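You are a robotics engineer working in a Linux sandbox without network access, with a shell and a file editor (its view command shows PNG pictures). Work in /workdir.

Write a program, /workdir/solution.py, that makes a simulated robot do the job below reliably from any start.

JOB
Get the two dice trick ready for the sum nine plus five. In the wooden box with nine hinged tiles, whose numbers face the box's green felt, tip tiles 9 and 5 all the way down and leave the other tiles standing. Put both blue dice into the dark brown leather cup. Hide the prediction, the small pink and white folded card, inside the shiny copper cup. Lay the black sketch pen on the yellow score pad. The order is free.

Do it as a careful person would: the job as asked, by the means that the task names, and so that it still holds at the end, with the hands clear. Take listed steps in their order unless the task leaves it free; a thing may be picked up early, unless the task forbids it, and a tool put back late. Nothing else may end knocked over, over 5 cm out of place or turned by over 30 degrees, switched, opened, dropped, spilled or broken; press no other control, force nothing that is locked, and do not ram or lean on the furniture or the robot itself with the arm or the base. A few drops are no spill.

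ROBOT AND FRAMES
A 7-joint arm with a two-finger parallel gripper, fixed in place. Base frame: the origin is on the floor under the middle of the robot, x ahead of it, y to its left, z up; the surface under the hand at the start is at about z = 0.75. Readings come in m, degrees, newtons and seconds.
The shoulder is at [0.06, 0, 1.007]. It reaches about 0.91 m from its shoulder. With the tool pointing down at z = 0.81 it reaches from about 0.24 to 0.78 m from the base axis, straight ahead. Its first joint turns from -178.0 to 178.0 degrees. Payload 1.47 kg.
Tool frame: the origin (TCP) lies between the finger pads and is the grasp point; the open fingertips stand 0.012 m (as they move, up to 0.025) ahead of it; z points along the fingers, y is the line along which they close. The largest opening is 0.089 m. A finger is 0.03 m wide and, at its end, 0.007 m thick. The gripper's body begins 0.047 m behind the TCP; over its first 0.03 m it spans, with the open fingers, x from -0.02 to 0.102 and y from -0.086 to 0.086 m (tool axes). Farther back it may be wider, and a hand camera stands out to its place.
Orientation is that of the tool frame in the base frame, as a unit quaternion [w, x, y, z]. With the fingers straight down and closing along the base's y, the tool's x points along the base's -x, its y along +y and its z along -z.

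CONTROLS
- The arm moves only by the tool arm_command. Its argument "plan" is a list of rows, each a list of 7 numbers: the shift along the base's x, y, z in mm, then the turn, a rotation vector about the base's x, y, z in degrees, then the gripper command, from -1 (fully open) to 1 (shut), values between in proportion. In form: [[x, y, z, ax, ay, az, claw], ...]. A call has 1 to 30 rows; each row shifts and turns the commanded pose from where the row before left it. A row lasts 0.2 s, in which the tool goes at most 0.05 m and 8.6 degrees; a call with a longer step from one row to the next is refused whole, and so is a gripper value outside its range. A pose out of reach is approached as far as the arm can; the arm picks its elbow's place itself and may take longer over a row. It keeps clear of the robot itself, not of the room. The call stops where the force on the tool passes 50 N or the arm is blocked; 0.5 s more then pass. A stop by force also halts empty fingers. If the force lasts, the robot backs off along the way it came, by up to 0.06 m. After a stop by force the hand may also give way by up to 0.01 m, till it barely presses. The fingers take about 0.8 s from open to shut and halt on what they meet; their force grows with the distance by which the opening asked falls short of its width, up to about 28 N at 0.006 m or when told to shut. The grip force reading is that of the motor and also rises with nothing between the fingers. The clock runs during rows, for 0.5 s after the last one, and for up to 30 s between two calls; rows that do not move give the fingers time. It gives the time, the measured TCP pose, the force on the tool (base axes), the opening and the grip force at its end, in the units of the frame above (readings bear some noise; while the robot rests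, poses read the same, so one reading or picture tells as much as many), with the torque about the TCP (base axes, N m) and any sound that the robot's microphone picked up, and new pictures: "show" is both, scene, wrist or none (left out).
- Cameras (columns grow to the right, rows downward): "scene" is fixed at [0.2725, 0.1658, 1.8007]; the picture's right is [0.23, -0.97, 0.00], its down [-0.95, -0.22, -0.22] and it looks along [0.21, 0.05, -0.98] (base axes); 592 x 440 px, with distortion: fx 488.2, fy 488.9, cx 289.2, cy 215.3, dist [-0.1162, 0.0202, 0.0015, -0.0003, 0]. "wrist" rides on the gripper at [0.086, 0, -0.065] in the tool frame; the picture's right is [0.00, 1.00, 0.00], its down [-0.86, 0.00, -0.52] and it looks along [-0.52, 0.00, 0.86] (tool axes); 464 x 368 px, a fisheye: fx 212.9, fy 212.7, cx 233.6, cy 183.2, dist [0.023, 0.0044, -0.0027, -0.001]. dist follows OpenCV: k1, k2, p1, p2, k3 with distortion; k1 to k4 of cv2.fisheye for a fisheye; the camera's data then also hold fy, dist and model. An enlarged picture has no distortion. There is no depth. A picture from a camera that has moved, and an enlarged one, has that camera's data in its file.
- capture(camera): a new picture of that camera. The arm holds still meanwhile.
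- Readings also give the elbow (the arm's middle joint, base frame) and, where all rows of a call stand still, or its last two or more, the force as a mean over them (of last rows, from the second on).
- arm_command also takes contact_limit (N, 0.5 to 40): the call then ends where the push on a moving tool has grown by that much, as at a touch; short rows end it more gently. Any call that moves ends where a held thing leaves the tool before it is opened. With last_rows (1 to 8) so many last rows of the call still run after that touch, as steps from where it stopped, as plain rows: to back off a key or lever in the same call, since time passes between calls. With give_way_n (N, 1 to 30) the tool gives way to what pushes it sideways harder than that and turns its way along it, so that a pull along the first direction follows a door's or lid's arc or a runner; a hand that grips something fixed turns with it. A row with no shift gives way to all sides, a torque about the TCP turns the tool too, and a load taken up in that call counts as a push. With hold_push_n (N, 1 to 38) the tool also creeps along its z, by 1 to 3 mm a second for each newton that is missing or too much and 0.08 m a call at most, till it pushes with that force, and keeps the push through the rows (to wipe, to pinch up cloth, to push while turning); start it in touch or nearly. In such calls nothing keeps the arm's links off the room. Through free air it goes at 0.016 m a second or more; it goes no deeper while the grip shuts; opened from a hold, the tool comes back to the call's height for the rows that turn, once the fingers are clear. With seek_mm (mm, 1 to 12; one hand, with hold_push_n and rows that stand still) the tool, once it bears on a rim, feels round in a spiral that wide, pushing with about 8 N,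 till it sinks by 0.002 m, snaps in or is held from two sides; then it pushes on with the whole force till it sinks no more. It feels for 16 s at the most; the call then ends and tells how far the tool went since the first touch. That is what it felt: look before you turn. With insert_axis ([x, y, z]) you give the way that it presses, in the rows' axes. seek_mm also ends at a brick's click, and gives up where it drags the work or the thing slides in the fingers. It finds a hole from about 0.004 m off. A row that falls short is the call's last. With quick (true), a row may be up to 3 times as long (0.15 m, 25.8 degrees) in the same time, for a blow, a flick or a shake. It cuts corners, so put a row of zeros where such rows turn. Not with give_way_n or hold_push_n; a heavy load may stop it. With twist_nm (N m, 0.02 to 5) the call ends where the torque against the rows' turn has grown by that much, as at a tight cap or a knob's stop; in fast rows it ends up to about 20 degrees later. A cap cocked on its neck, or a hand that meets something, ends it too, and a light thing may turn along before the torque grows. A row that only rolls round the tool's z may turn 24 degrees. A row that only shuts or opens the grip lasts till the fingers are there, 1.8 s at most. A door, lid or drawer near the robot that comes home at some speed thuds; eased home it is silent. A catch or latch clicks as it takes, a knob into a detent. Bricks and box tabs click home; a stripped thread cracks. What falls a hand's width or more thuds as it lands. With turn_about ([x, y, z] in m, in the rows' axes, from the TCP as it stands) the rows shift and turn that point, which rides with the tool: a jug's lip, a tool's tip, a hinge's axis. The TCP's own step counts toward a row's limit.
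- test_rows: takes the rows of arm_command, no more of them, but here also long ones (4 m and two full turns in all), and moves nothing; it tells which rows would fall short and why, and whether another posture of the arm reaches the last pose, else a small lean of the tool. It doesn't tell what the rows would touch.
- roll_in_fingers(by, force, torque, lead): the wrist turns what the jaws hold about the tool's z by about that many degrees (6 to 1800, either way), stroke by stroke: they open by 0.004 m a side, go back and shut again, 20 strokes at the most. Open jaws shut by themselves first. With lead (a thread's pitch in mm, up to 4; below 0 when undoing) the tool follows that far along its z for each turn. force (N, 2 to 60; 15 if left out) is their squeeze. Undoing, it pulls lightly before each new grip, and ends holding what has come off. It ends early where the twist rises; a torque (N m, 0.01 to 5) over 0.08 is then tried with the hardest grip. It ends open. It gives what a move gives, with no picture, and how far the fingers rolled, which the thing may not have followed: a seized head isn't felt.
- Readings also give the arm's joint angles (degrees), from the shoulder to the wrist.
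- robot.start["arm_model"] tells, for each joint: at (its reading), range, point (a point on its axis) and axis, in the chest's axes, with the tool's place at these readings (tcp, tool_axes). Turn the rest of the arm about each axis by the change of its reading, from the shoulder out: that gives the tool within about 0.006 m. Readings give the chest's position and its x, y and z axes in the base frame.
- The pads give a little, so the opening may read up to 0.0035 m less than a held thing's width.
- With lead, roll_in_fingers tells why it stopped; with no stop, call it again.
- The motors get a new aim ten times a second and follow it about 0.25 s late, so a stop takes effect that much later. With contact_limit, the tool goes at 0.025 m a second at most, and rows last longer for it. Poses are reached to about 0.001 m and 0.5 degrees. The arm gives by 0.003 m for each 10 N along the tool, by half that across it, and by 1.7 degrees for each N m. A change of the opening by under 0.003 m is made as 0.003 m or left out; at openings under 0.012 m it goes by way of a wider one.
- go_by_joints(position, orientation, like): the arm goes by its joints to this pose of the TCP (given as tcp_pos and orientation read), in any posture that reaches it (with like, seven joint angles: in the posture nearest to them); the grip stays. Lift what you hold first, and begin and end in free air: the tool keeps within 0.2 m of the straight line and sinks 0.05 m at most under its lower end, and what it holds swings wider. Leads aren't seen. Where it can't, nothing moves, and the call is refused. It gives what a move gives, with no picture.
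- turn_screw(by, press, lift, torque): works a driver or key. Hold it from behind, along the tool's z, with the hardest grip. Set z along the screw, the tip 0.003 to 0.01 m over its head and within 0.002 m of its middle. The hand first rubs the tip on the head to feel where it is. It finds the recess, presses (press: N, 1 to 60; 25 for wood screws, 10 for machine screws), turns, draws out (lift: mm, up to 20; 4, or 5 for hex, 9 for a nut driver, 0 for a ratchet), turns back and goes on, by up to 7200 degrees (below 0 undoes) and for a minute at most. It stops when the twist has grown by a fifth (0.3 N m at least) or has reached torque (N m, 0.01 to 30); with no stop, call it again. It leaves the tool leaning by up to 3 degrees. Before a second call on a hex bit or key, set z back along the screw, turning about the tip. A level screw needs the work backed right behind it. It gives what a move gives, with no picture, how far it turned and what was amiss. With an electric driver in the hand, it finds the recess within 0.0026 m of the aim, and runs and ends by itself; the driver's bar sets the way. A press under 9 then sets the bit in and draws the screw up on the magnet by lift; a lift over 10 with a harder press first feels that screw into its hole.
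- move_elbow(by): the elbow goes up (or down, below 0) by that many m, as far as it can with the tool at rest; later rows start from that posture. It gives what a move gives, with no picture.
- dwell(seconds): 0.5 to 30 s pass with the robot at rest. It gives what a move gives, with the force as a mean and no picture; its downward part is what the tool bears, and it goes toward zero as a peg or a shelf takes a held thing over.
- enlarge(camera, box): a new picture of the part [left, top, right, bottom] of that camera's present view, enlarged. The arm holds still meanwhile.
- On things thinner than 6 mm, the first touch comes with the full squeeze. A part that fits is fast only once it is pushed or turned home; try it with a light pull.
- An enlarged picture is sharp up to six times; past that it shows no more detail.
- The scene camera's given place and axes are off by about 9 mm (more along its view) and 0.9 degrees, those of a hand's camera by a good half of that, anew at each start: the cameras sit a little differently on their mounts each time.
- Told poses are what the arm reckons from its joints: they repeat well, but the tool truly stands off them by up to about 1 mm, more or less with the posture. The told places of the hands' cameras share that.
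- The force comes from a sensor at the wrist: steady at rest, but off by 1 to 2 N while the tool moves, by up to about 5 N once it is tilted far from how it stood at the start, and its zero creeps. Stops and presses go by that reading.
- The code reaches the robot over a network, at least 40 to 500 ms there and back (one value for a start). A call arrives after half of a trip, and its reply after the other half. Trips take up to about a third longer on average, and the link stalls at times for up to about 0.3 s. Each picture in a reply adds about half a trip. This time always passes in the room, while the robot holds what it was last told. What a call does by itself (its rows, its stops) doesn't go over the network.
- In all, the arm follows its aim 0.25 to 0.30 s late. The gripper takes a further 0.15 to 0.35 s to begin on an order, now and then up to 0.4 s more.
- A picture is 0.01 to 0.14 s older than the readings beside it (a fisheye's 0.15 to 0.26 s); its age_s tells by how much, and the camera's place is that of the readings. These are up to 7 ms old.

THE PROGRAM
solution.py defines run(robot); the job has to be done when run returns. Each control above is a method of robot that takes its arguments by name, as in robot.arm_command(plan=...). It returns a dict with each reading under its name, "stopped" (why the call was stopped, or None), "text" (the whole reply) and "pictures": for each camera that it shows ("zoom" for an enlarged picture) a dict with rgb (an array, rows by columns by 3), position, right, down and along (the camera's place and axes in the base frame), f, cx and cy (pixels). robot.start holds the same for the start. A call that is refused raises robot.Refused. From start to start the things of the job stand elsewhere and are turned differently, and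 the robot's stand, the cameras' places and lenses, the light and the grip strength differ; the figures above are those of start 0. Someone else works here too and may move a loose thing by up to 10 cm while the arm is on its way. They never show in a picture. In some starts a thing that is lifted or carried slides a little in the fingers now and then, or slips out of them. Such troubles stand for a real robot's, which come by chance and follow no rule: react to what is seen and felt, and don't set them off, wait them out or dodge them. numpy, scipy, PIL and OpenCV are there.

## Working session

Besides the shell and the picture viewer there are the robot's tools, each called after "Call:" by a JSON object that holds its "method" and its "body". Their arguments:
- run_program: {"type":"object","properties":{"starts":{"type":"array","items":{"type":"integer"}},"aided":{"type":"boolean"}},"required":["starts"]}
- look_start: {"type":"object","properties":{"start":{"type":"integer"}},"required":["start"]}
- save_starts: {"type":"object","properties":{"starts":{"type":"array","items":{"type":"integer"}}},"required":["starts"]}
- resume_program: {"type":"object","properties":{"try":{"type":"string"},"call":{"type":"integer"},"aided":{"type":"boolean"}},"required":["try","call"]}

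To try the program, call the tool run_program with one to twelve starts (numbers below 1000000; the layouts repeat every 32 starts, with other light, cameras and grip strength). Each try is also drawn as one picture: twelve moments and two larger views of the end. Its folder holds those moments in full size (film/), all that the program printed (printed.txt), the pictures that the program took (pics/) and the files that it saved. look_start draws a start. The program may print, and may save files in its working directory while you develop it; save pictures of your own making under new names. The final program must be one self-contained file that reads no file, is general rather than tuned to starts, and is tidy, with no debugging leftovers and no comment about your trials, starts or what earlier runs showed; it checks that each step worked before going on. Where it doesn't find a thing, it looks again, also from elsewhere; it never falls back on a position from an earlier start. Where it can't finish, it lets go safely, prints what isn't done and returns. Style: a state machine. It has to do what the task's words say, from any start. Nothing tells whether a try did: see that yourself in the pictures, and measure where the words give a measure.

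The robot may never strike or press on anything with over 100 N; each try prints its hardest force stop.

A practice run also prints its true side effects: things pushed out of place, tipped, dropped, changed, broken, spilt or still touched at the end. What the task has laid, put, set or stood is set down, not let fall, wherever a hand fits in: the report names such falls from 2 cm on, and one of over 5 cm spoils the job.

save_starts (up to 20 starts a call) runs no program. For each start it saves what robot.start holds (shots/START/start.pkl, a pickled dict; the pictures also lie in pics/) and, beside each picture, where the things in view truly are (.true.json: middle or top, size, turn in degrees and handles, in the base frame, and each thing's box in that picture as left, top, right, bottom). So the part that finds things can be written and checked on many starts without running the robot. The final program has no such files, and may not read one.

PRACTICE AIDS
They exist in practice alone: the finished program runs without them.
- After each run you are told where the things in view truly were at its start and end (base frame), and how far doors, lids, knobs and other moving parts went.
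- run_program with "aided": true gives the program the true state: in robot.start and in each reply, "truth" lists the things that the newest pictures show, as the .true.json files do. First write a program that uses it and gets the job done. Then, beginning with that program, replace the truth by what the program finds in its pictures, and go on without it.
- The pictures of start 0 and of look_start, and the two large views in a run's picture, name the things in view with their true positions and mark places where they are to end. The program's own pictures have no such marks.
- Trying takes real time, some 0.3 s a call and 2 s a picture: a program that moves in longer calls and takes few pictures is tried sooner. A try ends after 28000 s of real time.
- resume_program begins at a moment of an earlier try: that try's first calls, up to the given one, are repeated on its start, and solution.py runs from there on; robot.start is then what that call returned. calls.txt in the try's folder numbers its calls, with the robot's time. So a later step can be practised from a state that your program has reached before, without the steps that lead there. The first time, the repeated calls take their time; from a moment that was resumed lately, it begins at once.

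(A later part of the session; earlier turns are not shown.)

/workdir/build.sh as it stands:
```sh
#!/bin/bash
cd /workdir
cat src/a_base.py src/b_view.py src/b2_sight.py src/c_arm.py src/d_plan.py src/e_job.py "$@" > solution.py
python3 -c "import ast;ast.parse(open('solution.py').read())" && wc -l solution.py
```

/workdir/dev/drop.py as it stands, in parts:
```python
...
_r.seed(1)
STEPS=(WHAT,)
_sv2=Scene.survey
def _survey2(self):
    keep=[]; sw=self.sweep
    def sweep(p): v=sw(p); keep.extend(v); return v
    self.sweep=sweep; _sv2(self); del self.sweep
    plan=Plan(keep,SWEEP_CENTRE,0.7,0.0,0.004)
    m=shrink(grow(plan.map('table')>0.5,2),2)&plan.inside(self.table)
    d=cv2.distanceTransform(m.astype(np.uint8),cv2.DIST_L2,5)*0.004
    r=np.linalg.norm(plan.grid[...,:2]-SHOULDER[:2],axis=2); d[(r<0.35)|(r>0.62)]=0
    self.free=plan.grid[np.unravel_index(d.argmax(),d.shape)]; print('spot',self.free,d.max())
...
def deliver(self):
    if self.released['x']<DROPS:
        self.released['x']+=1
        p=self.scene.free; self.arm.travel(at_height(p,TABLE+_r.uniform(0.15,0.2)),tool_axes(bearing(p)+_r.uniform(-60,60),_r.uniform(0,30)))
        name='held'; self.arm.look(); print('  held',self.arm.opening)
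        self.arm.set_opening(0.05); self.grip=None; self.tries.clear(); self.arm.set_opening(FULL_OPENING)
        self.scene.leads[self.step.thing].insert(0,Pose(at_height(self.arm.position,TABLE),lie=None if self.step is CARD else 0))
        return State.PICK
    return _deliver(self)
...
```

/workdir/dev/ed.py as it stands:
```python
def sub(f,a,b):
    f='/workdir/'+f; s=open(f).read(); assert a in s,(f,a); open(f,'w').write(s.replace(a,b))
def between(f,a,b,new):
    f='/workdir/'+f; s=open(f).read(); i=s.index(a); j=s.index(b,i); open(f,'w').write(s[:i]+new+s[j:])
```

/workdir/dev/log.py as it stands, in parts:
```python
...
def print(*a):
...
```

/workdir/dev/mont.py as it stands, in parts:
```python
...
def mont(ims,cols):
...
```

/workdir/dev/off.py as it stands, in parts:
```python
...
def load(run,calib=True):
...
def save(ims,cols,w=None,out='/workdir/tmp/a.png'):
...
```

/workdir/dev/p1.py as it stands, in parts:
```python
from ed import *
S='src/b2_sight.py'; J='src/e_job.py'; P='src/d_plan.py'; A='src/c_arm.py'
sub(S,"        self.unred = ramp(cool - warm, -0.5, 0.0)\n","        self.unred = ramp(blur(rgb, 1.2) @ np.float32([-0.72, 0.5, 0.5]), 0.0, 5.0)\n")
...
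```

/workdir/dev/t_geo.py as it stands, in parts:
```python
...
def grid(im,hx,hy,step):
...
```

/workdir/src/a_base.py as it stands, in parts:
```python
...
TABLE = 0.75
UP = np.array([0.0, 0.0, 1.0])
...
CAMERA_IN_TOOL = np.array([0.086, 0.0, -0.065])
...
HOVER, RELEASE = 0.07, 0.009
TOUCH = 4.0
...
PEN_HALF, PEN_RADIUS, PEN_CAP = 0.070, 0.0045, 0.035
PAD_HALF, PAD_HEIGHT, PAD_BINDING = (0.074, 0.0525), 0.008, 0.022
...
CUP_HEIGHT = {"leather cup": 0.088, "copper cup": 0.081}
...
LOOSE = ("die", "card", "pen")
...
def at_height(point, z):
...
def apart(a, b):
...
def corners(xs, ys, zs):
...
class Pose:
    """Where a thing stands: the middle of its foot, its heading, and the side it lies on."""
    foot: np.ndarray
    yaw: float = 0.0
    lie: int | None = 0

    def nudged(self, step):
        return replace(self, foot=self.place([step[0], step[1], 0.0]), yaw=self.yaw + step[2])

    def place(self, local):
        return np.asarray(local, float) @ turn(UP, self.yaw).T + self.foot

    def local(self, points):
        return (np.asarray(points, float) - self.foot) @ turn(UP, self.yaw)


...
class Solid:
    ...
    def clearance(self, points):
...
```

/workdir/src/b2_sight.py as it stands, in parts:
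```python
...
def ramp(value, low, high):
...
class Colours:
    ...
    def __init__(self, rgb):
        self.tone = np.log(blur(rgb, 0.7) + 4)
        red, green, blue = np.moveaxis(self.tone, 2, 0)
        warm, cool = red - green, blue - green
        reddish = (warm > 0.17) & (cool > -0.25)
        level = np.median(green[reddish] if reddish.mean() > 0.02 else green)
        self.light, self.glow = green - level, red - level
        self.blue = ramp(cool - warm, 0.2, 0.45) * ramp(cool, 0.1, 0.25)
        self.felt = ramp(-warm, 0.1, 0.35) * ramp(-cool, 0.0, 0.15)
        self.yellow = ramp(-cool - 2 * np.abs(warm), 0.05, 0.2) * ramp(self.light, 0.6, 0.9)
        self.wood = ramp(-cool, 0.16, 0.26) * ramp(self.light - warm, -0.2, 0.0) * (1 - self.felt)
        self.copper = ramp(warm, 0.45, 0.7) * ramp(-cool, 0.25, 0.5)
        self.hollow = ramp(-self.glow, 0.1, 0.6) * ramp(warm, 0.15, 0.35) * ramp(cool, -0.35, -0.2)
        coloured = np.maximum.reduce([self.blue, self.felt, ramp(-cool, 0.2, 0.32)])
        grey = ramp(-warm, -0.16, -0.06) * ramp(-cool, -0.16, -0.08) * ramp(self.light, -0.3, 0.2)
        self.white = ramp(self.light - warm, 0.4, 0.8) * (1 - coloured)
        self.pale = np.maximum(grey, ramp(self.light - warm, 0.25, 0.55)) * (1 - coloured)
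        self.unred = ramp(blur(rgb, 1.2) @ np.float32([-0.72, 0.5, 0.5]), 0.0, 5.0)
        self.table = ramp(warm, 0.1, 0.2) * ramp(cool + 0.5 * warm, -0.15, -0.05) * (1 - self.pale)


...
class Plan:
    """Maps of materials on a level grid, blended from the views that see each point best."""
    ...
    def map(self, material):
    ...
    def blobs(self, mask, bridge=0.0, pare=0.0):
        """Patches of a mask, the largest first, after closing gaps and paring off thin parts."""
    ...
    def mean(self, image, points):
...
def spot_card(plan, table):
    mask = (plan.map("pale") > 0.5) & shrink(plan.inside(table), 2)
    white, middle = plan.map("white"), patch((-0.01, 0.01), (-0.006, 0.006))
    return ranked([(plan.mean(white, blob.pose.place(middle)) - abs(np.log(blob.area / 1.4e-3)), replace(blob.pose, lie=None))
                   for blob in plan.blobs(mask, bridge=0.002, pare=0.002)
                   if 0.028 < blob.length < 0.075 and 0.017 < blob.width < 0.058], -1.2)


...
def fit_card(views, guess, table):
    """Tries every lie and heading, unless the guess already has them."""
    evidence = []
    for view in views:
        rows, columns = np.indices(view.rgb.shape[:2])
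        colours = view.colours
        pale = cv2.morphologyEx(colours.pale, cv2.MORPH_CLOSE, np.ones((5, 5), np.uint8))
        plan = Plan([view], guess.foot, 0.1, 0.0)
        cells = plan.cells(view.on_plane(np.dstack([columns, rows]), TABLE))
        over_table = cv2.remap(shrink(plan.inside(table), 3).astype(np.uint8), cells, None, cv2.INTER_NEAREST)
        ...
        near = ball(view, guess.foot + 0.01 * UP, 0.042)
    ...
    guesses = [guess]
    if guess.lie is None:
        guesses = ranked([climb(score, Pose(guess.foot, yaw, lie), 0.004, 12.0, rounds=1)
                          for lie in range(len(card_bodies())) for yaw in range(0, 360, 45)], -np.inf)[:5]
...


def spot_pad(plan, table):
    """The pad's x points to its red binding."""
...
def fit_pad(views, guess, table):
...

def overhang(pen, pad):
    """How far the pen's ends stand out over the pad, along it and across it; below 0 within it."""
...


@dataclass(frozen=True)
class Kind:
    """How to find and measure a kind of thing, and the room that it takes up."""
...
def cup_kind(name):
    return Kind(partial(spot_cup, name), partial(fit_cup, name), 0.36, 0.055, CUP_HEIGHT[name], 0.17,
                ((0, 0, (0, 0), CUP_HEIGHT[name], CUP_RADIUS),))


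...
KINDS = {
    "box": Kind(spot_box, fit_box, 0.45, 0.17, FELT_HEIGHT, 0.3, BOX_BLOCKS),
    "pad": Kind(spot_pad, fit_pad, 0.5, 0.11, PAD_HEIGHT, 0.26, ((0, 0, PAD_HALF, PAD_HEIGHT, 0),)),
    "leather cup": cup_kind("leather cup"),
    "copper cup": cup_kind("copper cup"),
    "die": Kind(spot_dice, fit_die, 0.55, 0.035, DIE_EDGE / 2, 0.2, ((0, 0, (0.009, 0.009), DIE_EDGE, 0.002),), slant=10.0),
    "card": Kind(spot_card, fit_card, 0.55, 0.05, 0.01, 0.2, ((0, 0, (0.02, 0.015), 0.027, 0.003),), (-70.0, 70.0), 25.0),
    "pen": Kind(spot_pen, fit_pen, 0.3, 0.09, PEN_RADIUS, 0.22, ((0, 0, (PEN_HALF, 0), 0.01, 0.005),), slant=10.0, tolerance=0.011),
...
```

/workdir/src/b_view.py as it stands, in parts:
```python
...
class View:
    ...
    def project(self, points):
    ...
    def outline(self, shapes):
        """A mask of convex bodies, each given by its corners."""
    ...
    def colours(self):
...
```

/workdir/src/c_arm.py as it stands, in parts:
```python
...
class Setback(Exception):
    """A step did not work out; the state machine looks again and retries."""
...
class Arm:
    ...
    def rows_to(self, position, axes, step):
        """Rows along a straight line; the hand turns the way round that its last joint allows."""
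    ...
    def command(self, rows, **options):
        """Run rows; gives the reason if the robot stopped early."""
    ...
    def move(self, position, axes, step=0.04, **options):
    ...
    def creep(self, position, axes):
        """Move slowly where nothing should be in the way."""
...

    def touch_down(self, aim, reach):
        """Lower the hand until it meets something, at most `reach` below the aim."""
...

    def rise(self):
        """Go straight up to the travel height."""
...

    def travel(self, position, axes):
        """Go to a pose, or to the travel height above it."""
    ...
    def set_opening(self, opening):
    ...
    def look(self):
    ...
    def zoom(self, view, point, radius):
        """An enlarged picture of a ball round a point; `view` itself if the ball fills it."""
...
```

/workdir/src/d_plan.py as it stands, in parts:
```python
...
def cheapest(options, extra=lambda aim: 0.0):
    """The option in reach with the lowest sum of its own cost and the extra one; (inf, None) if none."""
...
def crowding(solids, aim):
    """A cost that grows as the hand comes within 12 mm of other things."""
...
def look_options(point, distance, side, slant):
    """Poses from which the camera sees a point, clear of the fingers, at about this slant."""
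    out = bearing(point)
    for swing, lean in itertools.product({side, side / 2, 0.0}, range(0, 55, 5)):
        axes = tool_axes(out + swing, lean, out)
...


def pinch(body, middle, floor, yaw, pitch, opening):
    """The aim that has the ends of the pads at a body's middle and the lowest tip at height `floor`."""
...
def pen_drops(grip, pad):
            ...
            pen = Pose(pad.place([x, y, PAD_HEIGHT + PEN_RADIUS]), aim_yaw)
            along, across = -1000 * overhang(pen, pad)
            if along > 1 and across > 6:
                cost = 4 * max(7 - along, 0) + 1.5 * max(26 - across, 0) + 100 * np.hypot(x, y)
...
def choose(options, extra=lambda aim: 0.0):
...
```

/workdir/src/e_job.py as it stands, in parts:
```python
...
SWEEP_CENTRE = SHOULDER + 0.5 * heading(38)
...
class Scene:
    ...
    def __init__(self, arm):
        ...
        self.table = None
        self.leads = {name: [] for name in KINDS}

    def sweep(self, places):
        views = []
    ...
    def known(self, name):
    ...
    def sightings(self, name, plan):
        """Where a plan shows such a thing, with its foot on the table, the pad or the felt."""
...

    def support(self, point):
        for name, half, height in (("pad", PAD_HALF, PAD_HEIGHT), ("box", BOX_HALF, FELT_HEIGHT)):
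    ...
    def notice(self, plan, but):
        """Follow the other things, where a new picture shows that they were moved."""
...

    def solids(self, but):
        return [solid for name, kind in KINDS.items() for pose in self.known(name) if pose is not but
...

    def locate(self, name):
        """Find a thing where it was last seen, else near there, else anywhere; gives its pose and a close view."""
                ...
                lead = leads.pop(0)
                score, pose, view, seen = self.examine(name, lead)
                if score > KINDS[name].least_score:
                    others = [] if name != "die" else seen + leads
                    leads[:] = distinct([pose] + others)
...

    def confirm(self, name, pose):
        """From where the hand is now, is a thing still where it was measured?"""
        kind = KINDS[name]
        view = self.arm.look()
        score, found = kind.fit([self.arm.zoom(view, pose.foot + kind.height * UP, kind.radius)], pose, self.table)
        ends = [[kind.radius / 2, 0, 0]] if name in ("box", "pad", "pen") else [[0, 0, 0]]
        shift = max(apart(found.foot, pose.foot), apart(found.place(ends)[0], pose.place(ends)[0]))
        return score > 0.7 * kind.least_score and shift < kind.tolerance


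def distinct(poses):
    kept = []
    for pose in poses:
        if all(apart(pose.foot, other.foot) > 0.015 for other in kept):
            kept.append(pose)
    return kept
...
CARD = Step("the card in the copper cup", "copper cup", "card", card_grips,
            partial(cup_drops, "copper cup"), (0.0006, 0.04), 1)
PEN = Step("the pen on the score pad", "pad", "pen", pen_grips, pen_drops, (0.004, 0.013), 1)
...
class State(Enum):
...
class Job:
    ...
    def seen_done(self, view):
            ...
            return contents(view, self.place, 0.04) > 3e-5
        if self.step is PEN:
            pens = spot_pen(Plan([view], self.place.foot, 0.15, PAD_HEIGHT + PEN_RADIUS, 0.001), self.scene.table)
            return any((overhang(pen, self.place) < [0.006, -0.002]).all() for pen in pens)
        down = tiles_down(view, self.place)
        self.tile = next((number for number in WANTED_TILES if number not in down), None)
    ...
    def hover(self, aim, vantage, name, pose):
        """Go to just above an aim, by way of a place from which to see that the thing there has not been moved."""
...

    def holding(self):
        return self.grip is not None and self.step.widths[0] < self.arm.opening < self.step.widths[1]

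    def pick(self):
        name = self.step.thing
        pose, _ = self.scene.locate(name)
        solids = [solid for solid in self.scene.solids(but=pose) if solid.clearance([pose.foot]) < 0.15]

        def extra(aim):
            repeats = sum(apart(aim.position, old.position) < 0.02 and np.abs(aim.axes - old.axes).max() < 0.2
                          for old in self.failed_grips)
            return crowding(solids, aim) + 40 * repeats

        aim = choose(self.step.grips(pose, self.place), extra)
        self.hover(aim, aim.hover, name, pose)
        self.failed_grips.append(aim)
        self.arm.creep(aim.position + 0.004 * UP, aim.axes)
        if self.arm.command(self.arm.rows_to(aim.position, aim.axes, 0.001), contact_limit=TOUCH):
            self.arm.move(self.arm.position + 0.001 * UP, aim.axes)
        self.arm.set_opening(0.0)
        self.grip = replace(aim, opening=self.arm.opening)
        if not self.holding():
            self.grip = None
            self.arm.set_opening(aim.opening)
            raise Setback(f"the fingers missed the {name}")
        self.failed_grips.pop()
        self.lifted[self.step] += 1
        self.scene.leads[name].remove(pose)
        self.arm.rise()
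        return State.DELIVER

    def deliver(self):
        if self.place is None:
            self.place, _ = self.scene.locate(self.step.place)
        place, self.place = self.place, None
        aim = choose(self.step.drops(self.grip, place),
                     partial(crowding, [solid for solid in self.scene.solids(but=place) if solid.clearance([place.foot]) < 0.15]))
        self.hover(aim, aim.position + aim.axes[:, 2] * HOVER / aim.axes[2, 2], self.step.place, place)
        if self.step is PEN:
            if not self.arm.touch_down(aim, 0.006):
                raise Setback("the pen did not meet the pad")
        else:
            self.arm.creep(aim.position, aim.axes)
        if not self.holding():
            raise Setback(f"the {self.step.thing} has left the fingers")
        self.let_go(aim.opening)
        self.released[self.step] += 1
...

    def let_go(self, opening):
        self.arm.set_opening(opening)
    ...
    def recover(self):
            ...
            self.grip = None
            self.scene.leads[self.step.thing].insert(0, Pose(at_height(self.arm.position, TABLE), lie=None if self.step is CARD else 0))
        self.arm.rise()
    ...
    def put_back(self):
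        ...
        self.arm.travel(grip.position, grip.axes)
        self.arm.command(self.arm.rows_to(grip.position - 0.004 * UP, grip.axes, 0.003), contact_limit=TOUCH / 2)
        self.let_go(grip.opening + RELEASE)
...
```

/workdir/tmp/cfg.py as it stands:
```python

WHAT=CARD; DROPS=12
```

View /workdir/tmp/a.png

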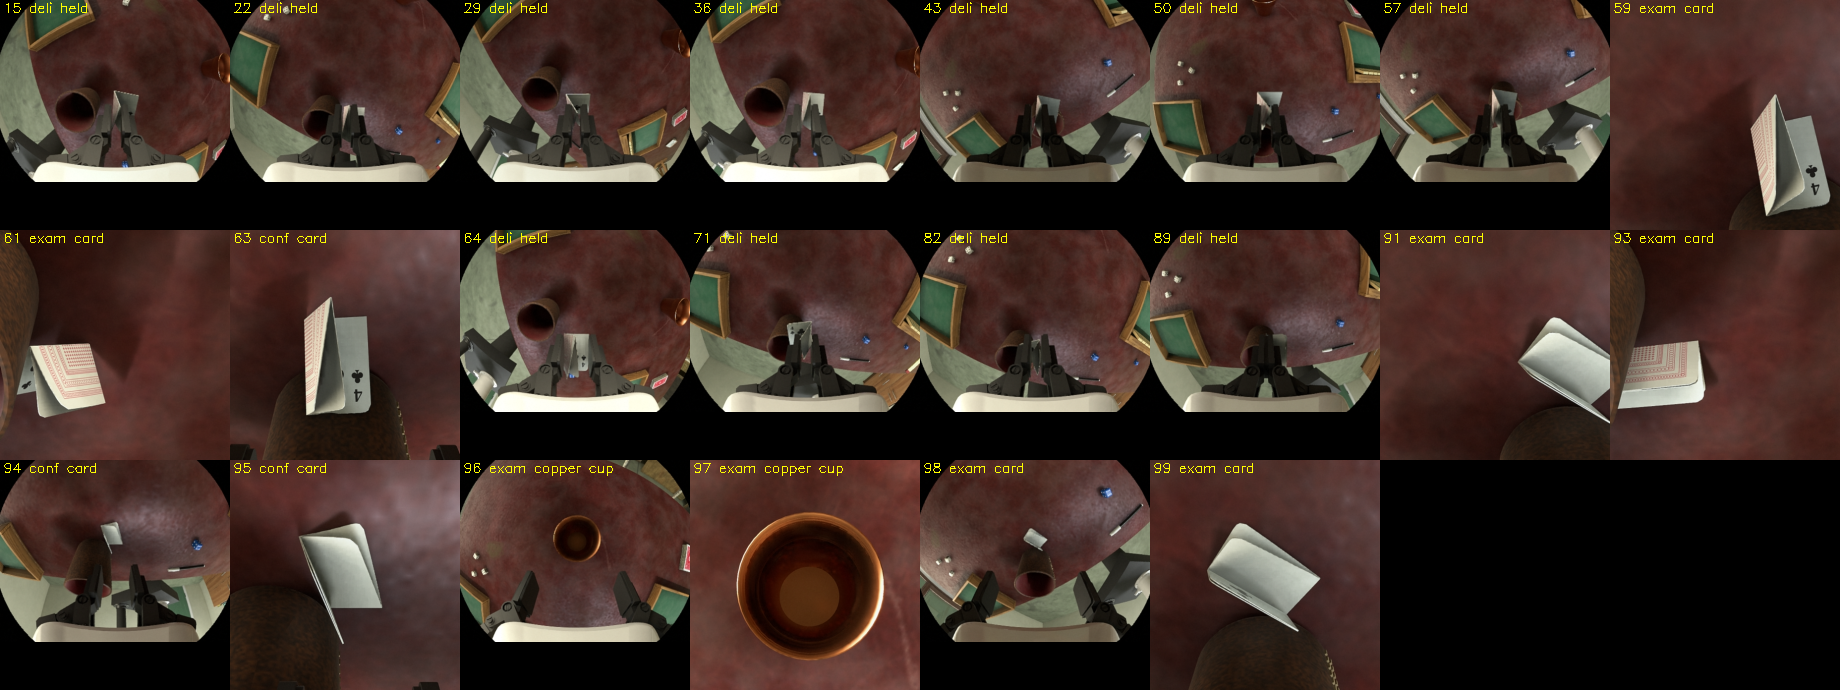

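```bash
cd /workdir/dev; cat > t_pad.py <<'E'
from off import *
ims=[]
for run in ('013_start89','013_start69'):
    V=load('/workdir/runs/'+run)
    c={'013_start89':[0.74,-0.087],'013_start69':[0.76,-0.078]}[run]
    plan=Plan(V[:7],np.array(c+[0.75]),0.15,0.008,0.001)
    ims+= [V[3].rgb[:,50:418],255*V[3].colours.yellow[:,50:418],255*plan.map('yellow')]
    for v in V[2:5]+[w for w in V if w.fit and w.fit[0]=='pad']:
        p=v.project(np.array(c+[0.758])).astype(int)
        if 0<p[0]<v.rgb.shape[1] and 0<p[1]<v.rgb.shape[0]: print(run,v.tag,np.median(v.rgb[p[1]-6:p[1]+6,p[0]-6:p[0]+6].reshape(-1,3),axis=0),v.colours.light[p[1],p[0]].round(2),v.colours.yellow[p[1],p[0]].round(2))
save(ims,6,300)
E
python3 t_pad.py
```

```text
013_start89 swee  [233. 239. 202.] 1.36 0.41
013_start89 swee  [228. 234. 197.] 1.37 0.46
013_start89 swee  [229. 235. 192.] 1.39 0.66
013_start89 exam pad [234. 239. 168.] 1.34 1.0
013_start89 conf pad [159. 159. 138.] 0.88 0.48
013_start89 exam pad [55. 53. 35.] -0.32 0.0
013_start89 exam pad [57. 55. 35.] -0.24 0.0
013_start69 swee  [229. 227. 148.] 1.54 1.0
013_start69 swee  [236. 234. 152.] 1.58 1.0
013_start69 swee  [232. 230. 146.] 1.54 1.0
013_start69 exam pad [242. 244. 174.] 1.54 1.0
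013_start69 conf pad [140. 144. 135.] 1.12 0.0
013_start69 exam pad [141.5 138.5  99.5] 0.79 0.65
013_start69 exam pad [150.5 148.  105. ] 0.83 0.77
```

View /workdir/tmp/a.png

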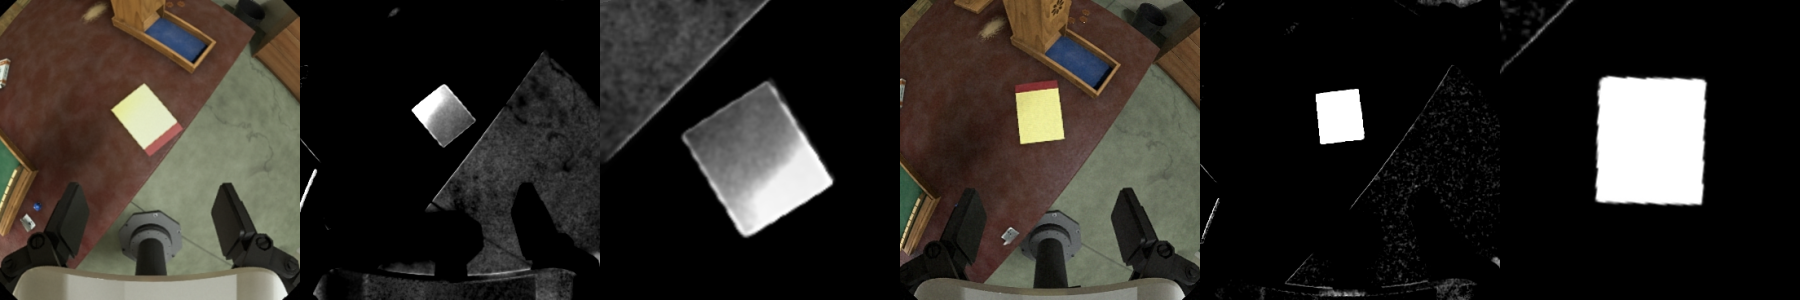

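```bash
cd /workdir/dev; cat > p2.py <<'E'
from ed import *
S='src/b2_sight.py'; J='src/e_job.py'; P='src/d_plan.py'; A='src/c_arm.py'; B='src/a_base.py'
sub(S,"""        self.yellow = ramp(-cool - 2 * np.abs(warm), 0.05, 0.2) * ramp(self.light, 0.6, 0.9)
""","""        washed_out = ramp(np.exp(green), 190, 215) * ramp(-warm, -0.1, -0.04)
        self.yellow = np.maximum(ramp(-cool - 2 * np.abs(warm), 0.05, 0.2) * ramp(self.light, 0.6, 0.9), washed_out)
""")
sub(B,"lie: int | None = 0","lie: int = 0")
sub(S,"replace(blob.pose, lie=None))","blob.pose)")
sub(S,'"""Tries every lie and heading, unless the guess already has them."""','"""With views from two sides, every lie and heading is tried."""')
sub(S,"    if guess.lie is None:\n","    if len(views) > 1:\n")
sub(J,", lie=None if self.step is CARD else 0))","))")
sub('dev/drop.py',",lie=None if self.step is CARD else 0","")
between(S,"def overhang","@dataclass(frozen=True)",'''def card_in_fingers(view):
    """Does something pale stand out from the fingertips?"""
    below = corners((-0.02, 0.02), (-0.025, 0.025), (0.024, 0.036)) @ view.tool.T + view.tcp
    return view.colours.pale[(view.outline([below]) > 0) & view.free].mean() > 0.12


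def pen_on_pad(view, pad):
    """Does most of the black barrel show on the yellow sheet?"""
    plan = Plan([view], pad.foot, 0.1, PAD_HEIGHT + PEN_RADIUS, 0.001)
    offsets = np.abs(pad.local(plan.grid)[..., :2] + [PAD_BINDING / 2, 0])
    sheet = (offsets < [PAD_HALF[0] - PAD_BINDING / 2 - 0.004, PAD_HALF[1] - 0.004]).all(axis=2)
    glow = plan.map("glow")
    dark = sheet & plan.seen & (glow < np.median(glow[sheet]) - 0.9)
    return any(blob.length > 0.072 and blob.width < 0.035 for blob in plan.blobs(dark, bridge=0.004, pare=0.001))


''')
sub(P,"""            along, across = -1000 * overhang(pen, pad)
""","""            ends = pad.local(pen.place([[-PEN_HALF, 0, 0], [PEN_HALF, 0, 0]]))
            along, across = 1000 * (PAD_HALF - np.abs(ends[:, :2]).max(axis=0))
""")
sub(P,"itertools.product({side, side / 2, 0.0}, range(0, 55, 5))","itertools.product(range(-105, 106, 35), range(0, 55, 5))")
sub(P,"def pinch(",'''def obstruction(solids, point, aim):
    """A cost that grows as other things come between a point and the camera."""
    sight = np.linspace(point, aim.position + aim.axes @ CAMERA_IN_TOOL, 20)
    return sum(4 * max(25 - 1000 * solid.clearance(sight[2:]), 0) for solid in solids)


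def pinch(''')
between(J,"    def solids(self, but):","    def locate(self",'''    def solids(self, around):
        """The other things that stand near a pose."""
        return [solid for name, kind in KINDS.items() for pose in self.known(name) if pose is not around
                for solid in kind.solids(pose) if solid.clearance([around.foot]) < 0.15]

    def examine(self, name, lead):
        """Measure a thing from close by: its pose or None, the last picture, and other places to try."""
        kind, close, seen = KINDS[name], [], []
        tall = [solid for solid in self.solids(lead) if solid.height > 0.03 and name in LOOSE]
        for side in kind.sides:
            point = lead.foot + kind.height * UP
            aim = cheapest(look_options(point, kind.distance, side, kind.slant), partial(obstruction, tall, point))[1]
            if aim is None:
                return None, None, seen
            self.arm.travel(aim.position, aim.axes)
            view = self.arm.look()
            plan = Plan([view], lead.foot, 0.3, 0.008)
            self.notice(plan, name)
            seen = sorted(self.sightings(name, plan), key=lambda pose: apart(pose.foot, lead.foot))
            if seen and apart(seen[0].foot, lead.foot) < 0.3 * kind.radius + 0.01:
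                lead = seen.pop(0)
            close.append(self.arm.zoom(view, lead.foot + kind.height * UP, kind.radius))
        score, pose = kind.fit(close, lead, self.table)
        if score < kind.least_score:
            return None, None, seen
        if apart(pose.foot, lead.foot) > 0.3 * kind.radius + 0.01:
            return None, None, [pose] + seen
        return pose, close[-1], seen

''')
sub(J,"""                score, pose, view, seen = self.examine(name, lead)
                if score > KINDS[name].least_score:
""","""                pose, view, seen = self.examine(name, lead)
                if pose:
""")
between(J,"    def confirm(self","def distinct",'''    def confirm(self, name, pose):
        """From where the hand is now, is a thing still where it was measured? Where the hand's view
        is poor, a place that was doubted and then measured the same again counts as confirmed."""
        kind = KINDS[name]
        view = self.arm.look()
        score, found = kind.fit([self.arm.zoom(view, pose.foot + kind.height * UP, kind.radius)], pose, self.table)
        points = [[0, 0, 0], [kind.radius / 2 * (name in ("box", "pad", "pen")), 0, 0]]
        shift = np.linalg.norm(found.place(points) - pose.place(points), axis=1).max()
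        if score > 0.7 * kind.least_score and shift < kind.tolerance:
            return True
        earlier, self.doubted[name] = self.doubted.get(name), pose
        return earlier is not None and apart(earlier.foot, pose.foot) < 0.004


''')
sub(J,"        self.leads = {name: [] for name in KINDS}\n","        self.leads = {name: [] for name in KINDS}\n        self.doubted = {}\n")
between(J,"        if self.step is PEN:\n            pens","        down = tiles_down",'''        if self.step is PEN:
            return self.released[PEN] > 0 and pen_on_pad(view, self.place)
''')
between(J,"    def holding(self):","    def let_go",'''    def holding(self):
        """The opening tells, except for a single sheet of card, which has to be seen."""
        if self.grip is None:
            return False
        if self.step is CARD and self.arm.opening <= CARD.widths[0]:
            return card_in_fingers(self.arm.look())
        return self.step.widths[0] < self.arm.opening < self.step.widths[1]

    def pick(self):
        name = self.step.thing
        pose, _ = self.scene.locate(name)
        solids = self.scene.solids(pose)

        def extra(aim):
            repeats = sum(apart(aim.position, old.position) < 0.02 and np.abs(aim.axes - old.axes).max() < 0.2
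                          for old in self.failed_grips)
            return crowding(solids, aim) + 40 * repeats

        aim = choose(self.step.grips(pose, self.place), extra)
        self.hover(aim, aim.hover, name, pose)
        self.failed_grips.append(aim)
        self.arm.creep(aim.position + 0.004 * UP, aim.axes)
        if self.arm.feel(aim.position, aim.axes, TOUCH):
            self.arm.move(self.arm.position + 0.001 * UP, aim.axes)
        self.arm.set_opening(0.0)
        if self.arm.opening < self.step.widths[1]:
            self.grip = replace(aim, opening=self.arm.opening)
            self.arm.rise()
        if not self.holding():
            self.let_go(aim.opening)
            raise Setback(f"the fingers missed the {name}")
        self.failed_grips.pop()
        self.lifted[self.step] += 1
        self.scene.leads[name].remove(pose)
        return State.DELIVER

    def deliver(self):
        if self.place is None:
            self.place, _ = self.scene.locate(self.step.place)
        place, self.place = self.place, None
        aim = choose(self.step.drops(self.grip, place), partial(crowding, self.scene.solids(place)))
        self.hover(aim, aim.position + aim.axes[:, 2] * HOVER / aim.axes[2, 2], self.step.place, place)
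        if self.step is PEN:
            self.arm.touch_down(aim)
            self.scene.lead_below_hand("pen")
        else:
            self.arm.creep(aim.position, aim.axes)
        self.released[self.step] += self.holding()
        self.let_go(aim.opening)
        return State.INSPECT

''')
sub(J,"""        if self.step is PEN:
            self.scene.leads["pen"].insert(0, Pose(at_height(self.arm.position, TABLE)))
""","")
sub(J,"self.scene.leads[self.step.thing].insert(0, Pose(at_height(self.arm.position, TABLE)))","self.scene.lead_below_hand(self.step.thing)")
sub(J,"    def support(self",'''    def lead_below_hand(self, name):
        below = Pose(at_height(self.arm.position, TABLE + self.support(self.arm.position)))
        self.leads[name] = distinct([below] + self.leads[name])

    def support(self''')
sub(J,"(0.0006, 0.04)","(0.002, 0.04)")
sub(J,"self.arm.command(self.arm.rows_to(grip.position - 0.004 * UP, grip.axes, 0.003), contact_limit=TOUCH / 2)","self.arm.feel(grip.position - 0.004 * UP, grip.axes, TOUCH / 2)")
between(A,"    def touch_down","    def rise",'''    def feel(self, position, axes, force):
        """Inch toward a pose; tells whether something was met on the way."""
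        return bool(self.command(self.rows_to(position, axes, 0.001), contact_limit=force))

    def touch_down(self, aim):
        """Lower the hand until it meets something, at most a little below the aim."""
        self.creep(aim.position + 0.006 * UP, aim.axes)
        if not self.feel(aim.position - 0.006 * UP, aim.axes, TOUCH / 2):
            raise Setback("nothing was felt under the hand")

''')
sub(J,"""        self.arm.creep(aim.position, aim.axes)
        self.arm.creep(aim.position + TILE""","""        self.arm.creep(aim.position, aim.axes)
        if not self.scene.confirm("box", box):
            raise Setback("the box is not where it was")
        self.arm.creep(aim.position + TILE""")
sub(S,'Kind(spot_card, fit_card, 0.55','Kind(spot_card, fit_card, 0.66')
sub(S,'partial(fit_cup, name), 0.36','partial(fit_cup, name), 0.38')
sub('dev/drop.py',"r=np.linalg.norm","""
    for c in CUP_HEIGHT: d=np.minimum(d,np.linalg.norm(plan.grid[...,:2]-self.known(c)[0].foot[:2],axis=2)-0.04)
    r=np.linalg.norm""")
E
python3 p2.py; cat > t3.py <<'E'
from off import *
for run in sorted(glob.glob('/workdir/runs/01[234]*')):
    V=load(run); o=[]
    for i,v in enumerate(V):
        if v.fit and v.fit[0]=='pad':
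            s,p=fit_pad([v],Pose(v.fit[5],v.fit[6]),None)
            o.append((v.tag[:4],round(v.fit[1],2),round(s,2),round(1000*apart(p.foot,v.fit[2]),1),pen_on_pad(v,p)))
    held=[]
    for i,v in enumerate(V):
        if v.fisheye and (v.tag.startswith('conf copper') or 'held' in v.tag):
            below = corners((-0.02, 0.02), (-0.025, 0.025), (0.024, 0.036)) @ v.tool.T + v.tcp
            held.append(round(float(v.colours.pale[(v.outline([below]) > 0) & v.free].mean()),2))
    plan=Plan(V[:7],SWEEP_CENTRE,0.7,0.008); tb=np.load(run+'/table.npy')
    print(run[-11:],len(spot_pad(plan,tb)),o,held)
E
python3 t3.py
```

```text
012_start66 1 [('exam', 0.89, 0.89, 0.0, False), ('exam', 0.89, 0.89, 0.0, False), ('conf', 0.72, 0.89, 0.0, False), ('exam', 0.86, 0.87, 0.1, True), ('exam', 0.86, 0.87, 0.1, True)] [0.48]
013_start69 1 [('exam', 0.89, 0.89, 0.1, False), ('conf', 0.85, 0.85, 0.0, False), ('exam', 0.85, 0.87, 0.2, True), ('exam', 0.85, 0.87, 0.0, True)] [0.15]
013_start72 1 [('exam', 0.9, 0.9, 0.0, False), ('conf', 0.89, 0.89, 0.1, False), ('exam', 0.86, 0.87, 0.3, True), ('exam', 0.86, 0.87, 0.3, True)] [0.26]
013_start74 1 [] [0.38, 0.36, 0.35, 0.35, 0.34, 0.35, 0.32, 0.34, 0.32, 0.31, 0.3, 0.29]
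013_start79 1 [('exam', 0.84, 0.89, 0.5, False), ('conf', 0.89, 0.89, 0.0, False), ('exam', 0.83, 0.86, 0.4, True), ('exam', 0.84, 0.86, 0.4, True)] [0.44]
013_start89 1 [('exam', 0.78, 0.89, 0.2, False), ('conf', 0.5, 0.82, 0.1, False), ('exam', 0.53, 0.87, 0.4, True), ('exam', 0.57, 0.87, 0.4, True)] [0.38, 0.4]
013_start91 1 [('exam', 0.88, 0.89, 0.1, False), ('conf', 0.86, 0.86, 0.1, False), ('exam', 0.86, 0.87, 0.4, True), ('exam', 0.86, 0.87, 0.4, True)] [0.18]
014_start89 1 [] [0.53, 0.07, 0.42, 0.49, 0.15, 0.43, 0.51, 0.55, 0.71, 0.07, 0.13]
```

```bash
cd /workdir/dev; cat > t3.py <<'E'
from off import *
def sh(v):
    below = corners((-0.02, 0.02), (-0.025, 0.025), (0.024, 0.036)) @ v.tool.T + v.tcp
    m=(v.outline([below]) > 0) & v.free
    t=v.colours.tone; grey=ramp(t[...,1]-t[...,0],-0.16,-0.08)*ramp(t[...,2]-t[...,1],-0.3,-0.2)*(1-v.colours.felt)*(1-v.colours.blue)
    return f"{v.colours.unred[m].mean():.2f}/{grey[m].mean():.2f}"
for run in sorted(glob.glob('/workdir/runs/01[234]*')):
    V=load(run)
    print(run[-11:],*[sh(v) for v in V if v.fisheye and (v.tag.startswith('conf copper') or 'held' in v.tag)][:11],'| empty',*[sh(v) for v in V if v.fisheye and v.tag.startswith('exam') and v.opening>0.08][:9])
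E
python3 t3.py
```

```text
012_start66 0.53/0.51 | empty 0.53/0.52 0.95/1.00 0.55/0.54 0.16/0.06 0.52/0.51 0.00/0.00 0.53/0.52 0.39/0.39 0.00/0.00
013_start69 0.15/0.14 | empty 0.31/0.04 0.62/0.00 0.31/0.04 0.09/0.00 0.02/0.00 0.98/0.95 0.09/0.00 0.03/0.03 0.00/0.00
013_start72 0.30/0.27 | empty 0.10/0.07 0.89/0.89 0.08/0.06 0.73/0.73 0.07/0.06 0.00/0.00 0.37/0.00 0.83/0.78 0.00/0.00
013_start74 0.48/0.48 0.48/0.47 0.48/0.47 0.47/0.46 0.46/0.45 0.47/0.46 0.44/0.44 0.45/0.44 0.44/0.43 0.43/0.41 0.43/0.41 | empty 0.00/0.00 0.97/0.99 0.00/0.00 0.98/0.99 0.00/0.00 0.00/0.00 0.00/0.00 0.00/0.00
013_start79 0.63/0.63 | empty 0.09/0.00 0.24/0.00 0.08/0.00 0.28/0.06 0.10/0.00 0.00/0.00 0.03/0.00 1.00/0.97 0.00/0.00
013_start89 0.56/0.48 0.57/0.49 | empty 0.26/0.01 0.25/0.00 0.26/0.01 0.57/0.10 0.26/0.01 0.00/0.00 0.00/0.00 0.19/0.00 0.04/0.00
013_start91 0.19/0.18 | empty 0.08/0.04 0.93/0.96 0.07/0.04 0.92/0.96 0.07/0.04 0.00/0.00 0.00/0.00 0.78/0.68 0.00/0.00
014_start89 0.56/0.50 0.11/0.07 0.55/0.37 0.56/0.43 0.19/0.14 0.51/0.45 0.57/0.50 0.58/0.50 0.89/0.54 0.15/0.09 0.43/0.05 | empty 0.00/0.00 0.00/0.00 0.28/0.01 0.00/0.00 0.09/0.08 0.00/0.00 0.01/0.01 0.00/0.00 0.00/0.00
```

```bash
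cd /workdir/dev; python3 - <<'E'
from ed import *
S='src/b2_sight.py'
sub(S,'view.colours.pale[(view.outline([below]) > 0) & view.free].mean() > 0.12','view.colours.unred[(view.outline([below]) > 0) & view.free].mean() > 0.08')
sub(S,'Does something pale stand out from the fingertips?','Does something other than the table show just beyond the fingertips?')
E
cd ..; (echo; echo "WHAT=CARD; DROPS=14") > tmp/cfg.py; ./build.sh dev/log.py tmp/cfg.py dev/drop.py
```

```text
1476 solution.py
```

Call:
{"method": "run_program", "body": {"starts": [74], "aided": true}}

```text
start 74: the program ran to its end; ended at 718 s after 367 calls; force stops 0; side effects: none; picture: runs/015_start74/film.png
truly, at the start (base frame, m): number nine tile middle [0.491, 0.517, 0.789], turned to -0.0 degrees (shut 0.0, open 118.0); number five tile middle [0.575, 0.434, 0.789], turned to -0.0 degrees (shut 0.0, open 118.0); blue die middle [0.311, 0.315, 0.759], turned -143.0 degrees; dice cup middle [0.254, 0.607, 0.794], turned -143.0 degrees; blue die middle [0.369, 0.301, 0.759], turned -120.0 degrees; folded card middle [0.437, 0.462, 0.75], turned 124.0 degrees; conjuring cup middle [0.254, 0.814, 0.79], turned 151.0 degrees; black sketch pen middle [0.304, 0.395, 0.755], turned -40.0 degrees; score pad middle [0.75, 0.166, 0.754], turned -102.0 degrees; folded card leaf middle [0.443, 0.466, 0.764], turned to 0.3 degrees (shut -50.0, open 120.0); number six tile middle [0.554, 0.454, 0.789], turned to -0.0 degrees (shut 0.0, open 118.0); pen cap middle [0.261, 0.432, 0.755], turned -40.0 degrees; number seven tile middle [0.533, 0.475, 0.789], turned to -0.0 degrees (shut 0.0, open 118.0); number four tile middle [0.595, 0.413, 0.789], turned to -0.0 degrees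 (shut 0.0, open 118.0); number eight tile middle [0.512, 0.496, 0.789], turned to -0.0 degrees (shut 0.0, open 118.0); number three tile middle [0.616, 0.392, 0.789], turned to -0.0 degrees (shut 0.0, open 118.0)
truly, at the end (base frame, m): number nine tile middle [0.491, 0.517, 0.789], turned to -0.0 degrees (shut 0.0, open 118.0); number five tile middle [0.575, 0.434, 0.789], turned to -0.0 degrees (shut 0.0, open 118.0); blue die middle [0.311, 0.315, 0.759], turned -143.0 degrees; dice cup middle [0.254, 0.607, 0.794], turned -143.0 degrees; blue die middle [0.369, 0.301, 0.759], turned -120.0 degrees; folded card middle [0.259, 0.819, 0.776], turned -8.0 degrees; conjuring cup middle [0.254, 0.814, 0.79], turned 151.0 degrees; black sketch pen middle [0.304, 0.395, 0.755], turned -40.0 degrees; score pad middle [0.75, 0.166, 0.754], turned -102.0 degrees; number eight tile middle [0.512, 0.496, 0.789], turned to -0.0 degrees (shut 0.0, open 118.0); number seven tile middle [0.533, 0.475, 0.789], turned to -0.0 degrees (shut 0.0, open 118.0); number six tile middle [0.554, 0.454, 0.789], turned to -0.0 degrees (shut 0.0, open 118.0); number four tile middle [0.595, 0.413, 0.789], turned to -0.0 degrees (shut 0.0, open 118.0); number three tile middle [0.616, 0.392, 0.789], turned to -0.0 degrees (shut 0.0, open 118.0); number tile box middle [0.622, 0.481, 0.768], turned 135.0 degrees; pen cap middle [0.261, 0.432, 0.755], turned -40.0 degrees
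truly, parts that move: number nine tile turns from 0 (shut) to 118 (open) degrees: -0 at the start, -0 to -0 on the way, -0 at the end; number five tile turns from 0 (shut) to 118 (open) degrees: -0 at the start, -0 to -0 on the way, -0 at the end; folded card leaf turns from -50 (shut) to 120 (open) degrees: 0.3 at the start, -17 to 9.1 on the way, -3.5 at the end; number six tile turns from 0 (shut) to 118 (open) degrees: -0 at the start, -0 to -0 on the way, -0 at the end; number seven tile turns from 0 (shut) to 118 (open) degrees: -0 at the start, -0 to -0 on the way, -0 at the end; number four tile turns from 0 (shut) to 118 (open) degrees: -0 at the start, -0 to -0 on the way, -0 at the end; number eight tile turns from 0 (shut) to 118 (open) degrees: -0 at the start, -0 to -0 on the way, -0 at the end; number three tile turns from 0 (shut) to 118 (open) degrees: -0 at the start, -0 to -0 on the way, -0 at the end
spot [0.52600538 0.24783074 0.75      ] 0.1263875812292099
The trick is ready.
end t 717.7
```

```bash
cd /workdir; cat > dev/brief.sh <<'E'
#!/bin/bash
# one line per pick
awk '/examine/{printf "| ex %s %s %s ", $4=="card"||$4=="die"||$4=="pen"||$4=="pad"||$4=="box"?$4" "$5:$4" "$6, "", $NF} /examine (card|die|pen)/{printf "%s ", $6} /aim/{printf "[%s c%s l%s] ", $2,$4,$(NF-4)} /confirm/{printf "cf %s %s ", $(NF-2),$NF} /shut/{printf "shut %s %s ",$2,$NF} /held/{print "held",$2} /inside|tiles/{print $0} /^[a-z_]+:/{print "\n!!",substr($0,1,90)} /\[stop/{printf "STOP "}' $1/dev.txt
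E
chmod +x dev/brief.sh; dev/brief.sh runs/015_start74; python3 - <<'E'
import pickle,sys,cv2
sys.path.insert(0,'dev')
from mont import mont
L=pickle.load(open('runs/015_start74/log.pkl','rb')); ims=[]
for i,e in enumerate(L):
    if 'held' in e['tag'] or (e['tag'].startswith('conf copper') and e['picture'].get('model')=='fisheye'):
        a=cv2.resize(L[i-1]['picture']['rgb'][:,:,::-1],(220,220),interpolation=cv2.INTER_AREA)
        b=cv2.resize(e['picture']['rgb'][130:290,154:314,::-1],(220,220),interpolation=cv2.INTER_CUBIC)
        cv2.putText(a,f"{i-1} lie{L[i-1].get('fit',[0]*5)[4]}",(3,12),0,0.45,(0,255,255),1); ims+=[a,b]
cv2.imwrite('tmp/a.png',mont(ims,8))
E
```

```text
| ex copper 0.90  d2.5 | ex card 0.92  d5.1 (0.4390,0.4645,0.750,123d) [pick c134 l0] cf 0.97 d1.0 shut 0.0084 0.9] held 0.0084
| ex card 0.91  d28.6 (0.5417,0.2720,0.750,68d,lie1) | ex card 0.91  d6.2 (0.5416,0.2726,0.750,68d,lie1) [pick c2 l0] cf 0.95 d1.1 shut 0.0008 -0.1] held 0.0008
| ex card 0.90  d4.7 (0.5366,0.2485,0.750,28d,lie1) [pick c0 l0] cf 0.95 d1.1 shut 0.0008 3.8] held 0.0008
| ex card 0.88  d6.6 (0.5353,0.2437,0.750,64d,lie1) [pick c2 l0] cf 0.94 d1.0 shut 0.0008 1.2] held 0.0008
| ex card 0.88  d7.1 (0.5362,0.2535,0.750,68d,lie1) [pick c2 l0] cf 0.94 d1.1 shut 0.0008 2.4] held 0.0008
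| ex card 0.94  d2.9 (0.5329,0.2398,0.750,-27d,lie1) [pick c3 l0] cf 0.95 d0.7 shut 0.0008 -0.1] held 0.0008
| ex card 0.92  d2.7 (0.5473,0.2484,0.750,-2d,lie1) [pick c1 l0] cf 0.95 d0.7 shut 0.0008 -0.2] held 0.0008
| ex card 0.93  d3.4 (0.5300,0.2543,0.750,-50d,lie1) [pick c4 l0] cf 0.96 d1.4 shut 0.0008 2.4] held 0.0008
| ex card 0.91  d34.3 (0.4924,0.2506,0.750,106d) | ex card 0.91  d6.1 (0.4918,0.2505,0.750,106d) [pick c4 l0] cf 0.94 d1.5 shut 0.0125 4.5] held 0.0118
| ex card 0.84  d47.6 (0.5602,0.2825,0.750,-147d,lie1) | ex card 0.92  d6.1 (0.5634,0.2846,0.750,32d) [pick c0 l0] cf 0.95 d0.5 shut 0.0122 3.4] held 0.0118
| ex card -0.15  d79.6 (0.5054,0.3258,0.750,-160d,lie5) | ex card 0.92  d5.7 (0.5587,0.3026,0.750,51d) [pick c1 l0] cf 0.95 d1.1 shut 0.0125 3.5] held 0.0118
| ex card -0.14  d45.1 (0.5634,0.2741,0.750,-146d,lie2) | ex card 0.94  d6.2 (0.5774,0.2796,0.750,20d) [pick c0 l0] cf 0.95 d0.0 shut 0.0129 3.6] held 0.0122
| ex card 0.20  d48.2 (0.5455,0.2916,0.750,30d,lie5) | ex card 0.94  d6.7 (0.5619,0.2917,0.750,44d) [pick c1 l0] cf 0.96 d1.1 shut 0.0129 3.8] held 0.0118
| ex card -0.16  d68.4 (0.5395,0.3146,0.750,4d,lie5) | ex card 0.92  d4.8 (0.5392,0.3125,0.750,86d) [pick c3 l0] cf 0.95 d1.1 shut 0.0125 3.8] held 0.0118
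| ex card 0.21  d58.0 (0.4967,0.2981,0.750,147d,lie2) | ex card 0.90  d5.0 (0.4983,0.3024,0.750,114d) [pick c4 l0] cf 0.94 d1.5 shut 0.0118 3.4] [deliver c26 l35] cf 0.65 d1.1 | ex copper 0.90  d2.1   inside unred 170 mm2
```

View /workdir/tmp/a.png

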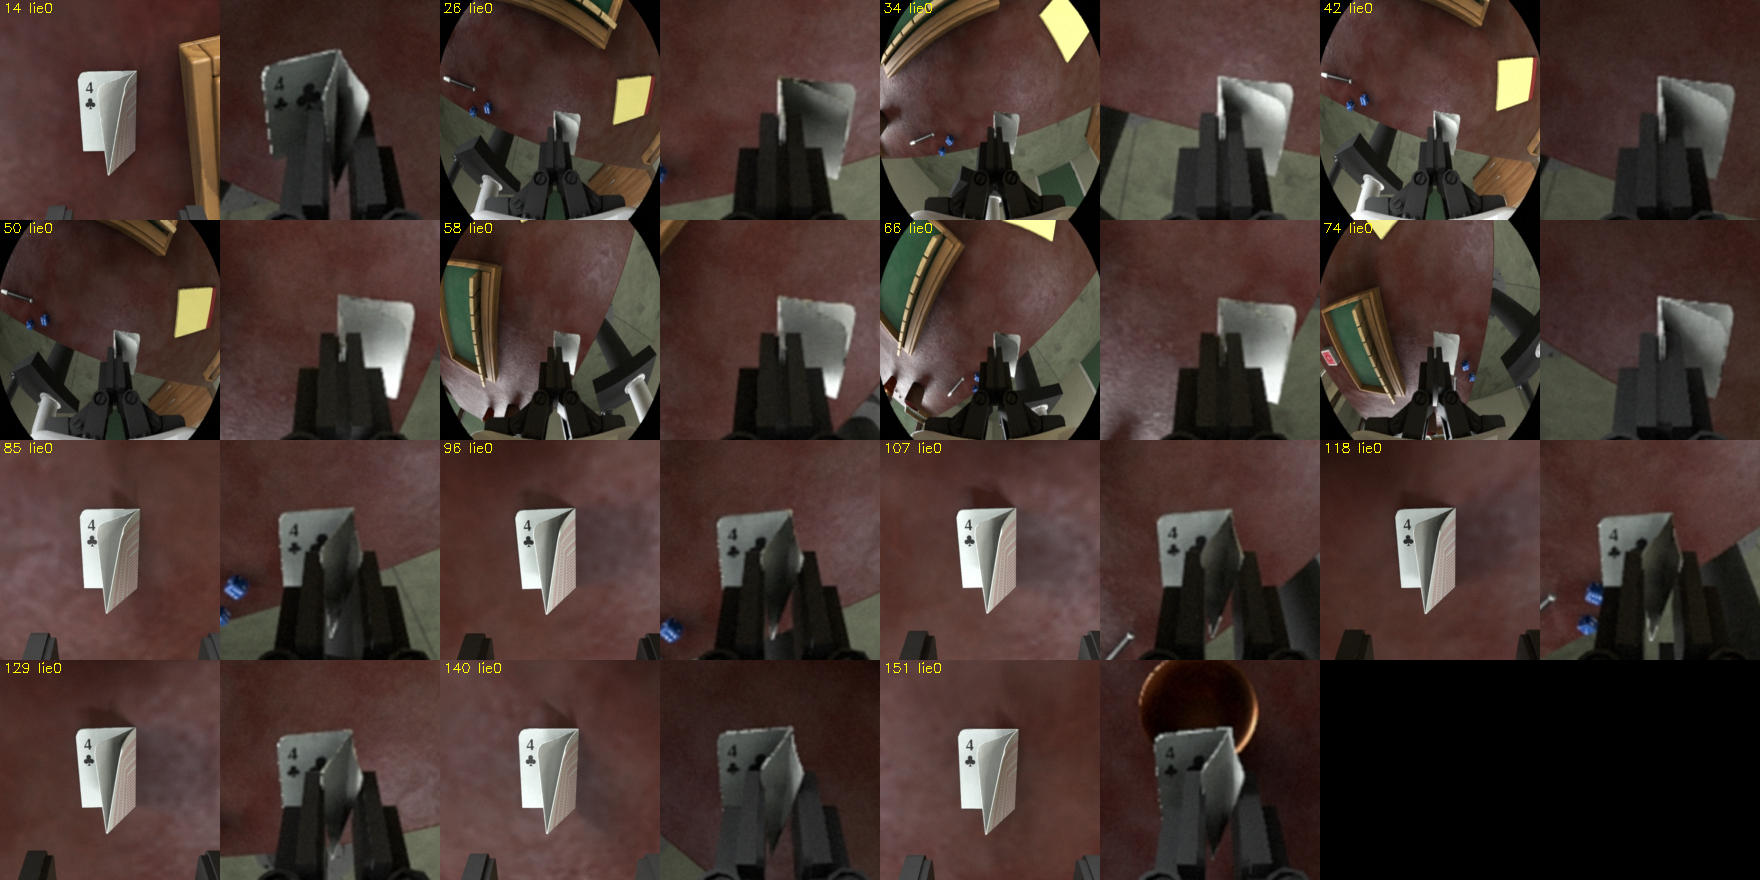

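```bash
cd /workdir; sed -i "s/STEPS=(WHAT,)/STEPS=WHAT/; s/self.released\['x'\]/self.released[self.step.thing]/g" dev/drop.py; (echo; echo "WHAT=(DICE,PEN); DROPS=9") > tmp/cfg.py; ./build.sh dev/log.py tmp/cfg.py dev/drop.py
```

```text
1476 solution.py
```

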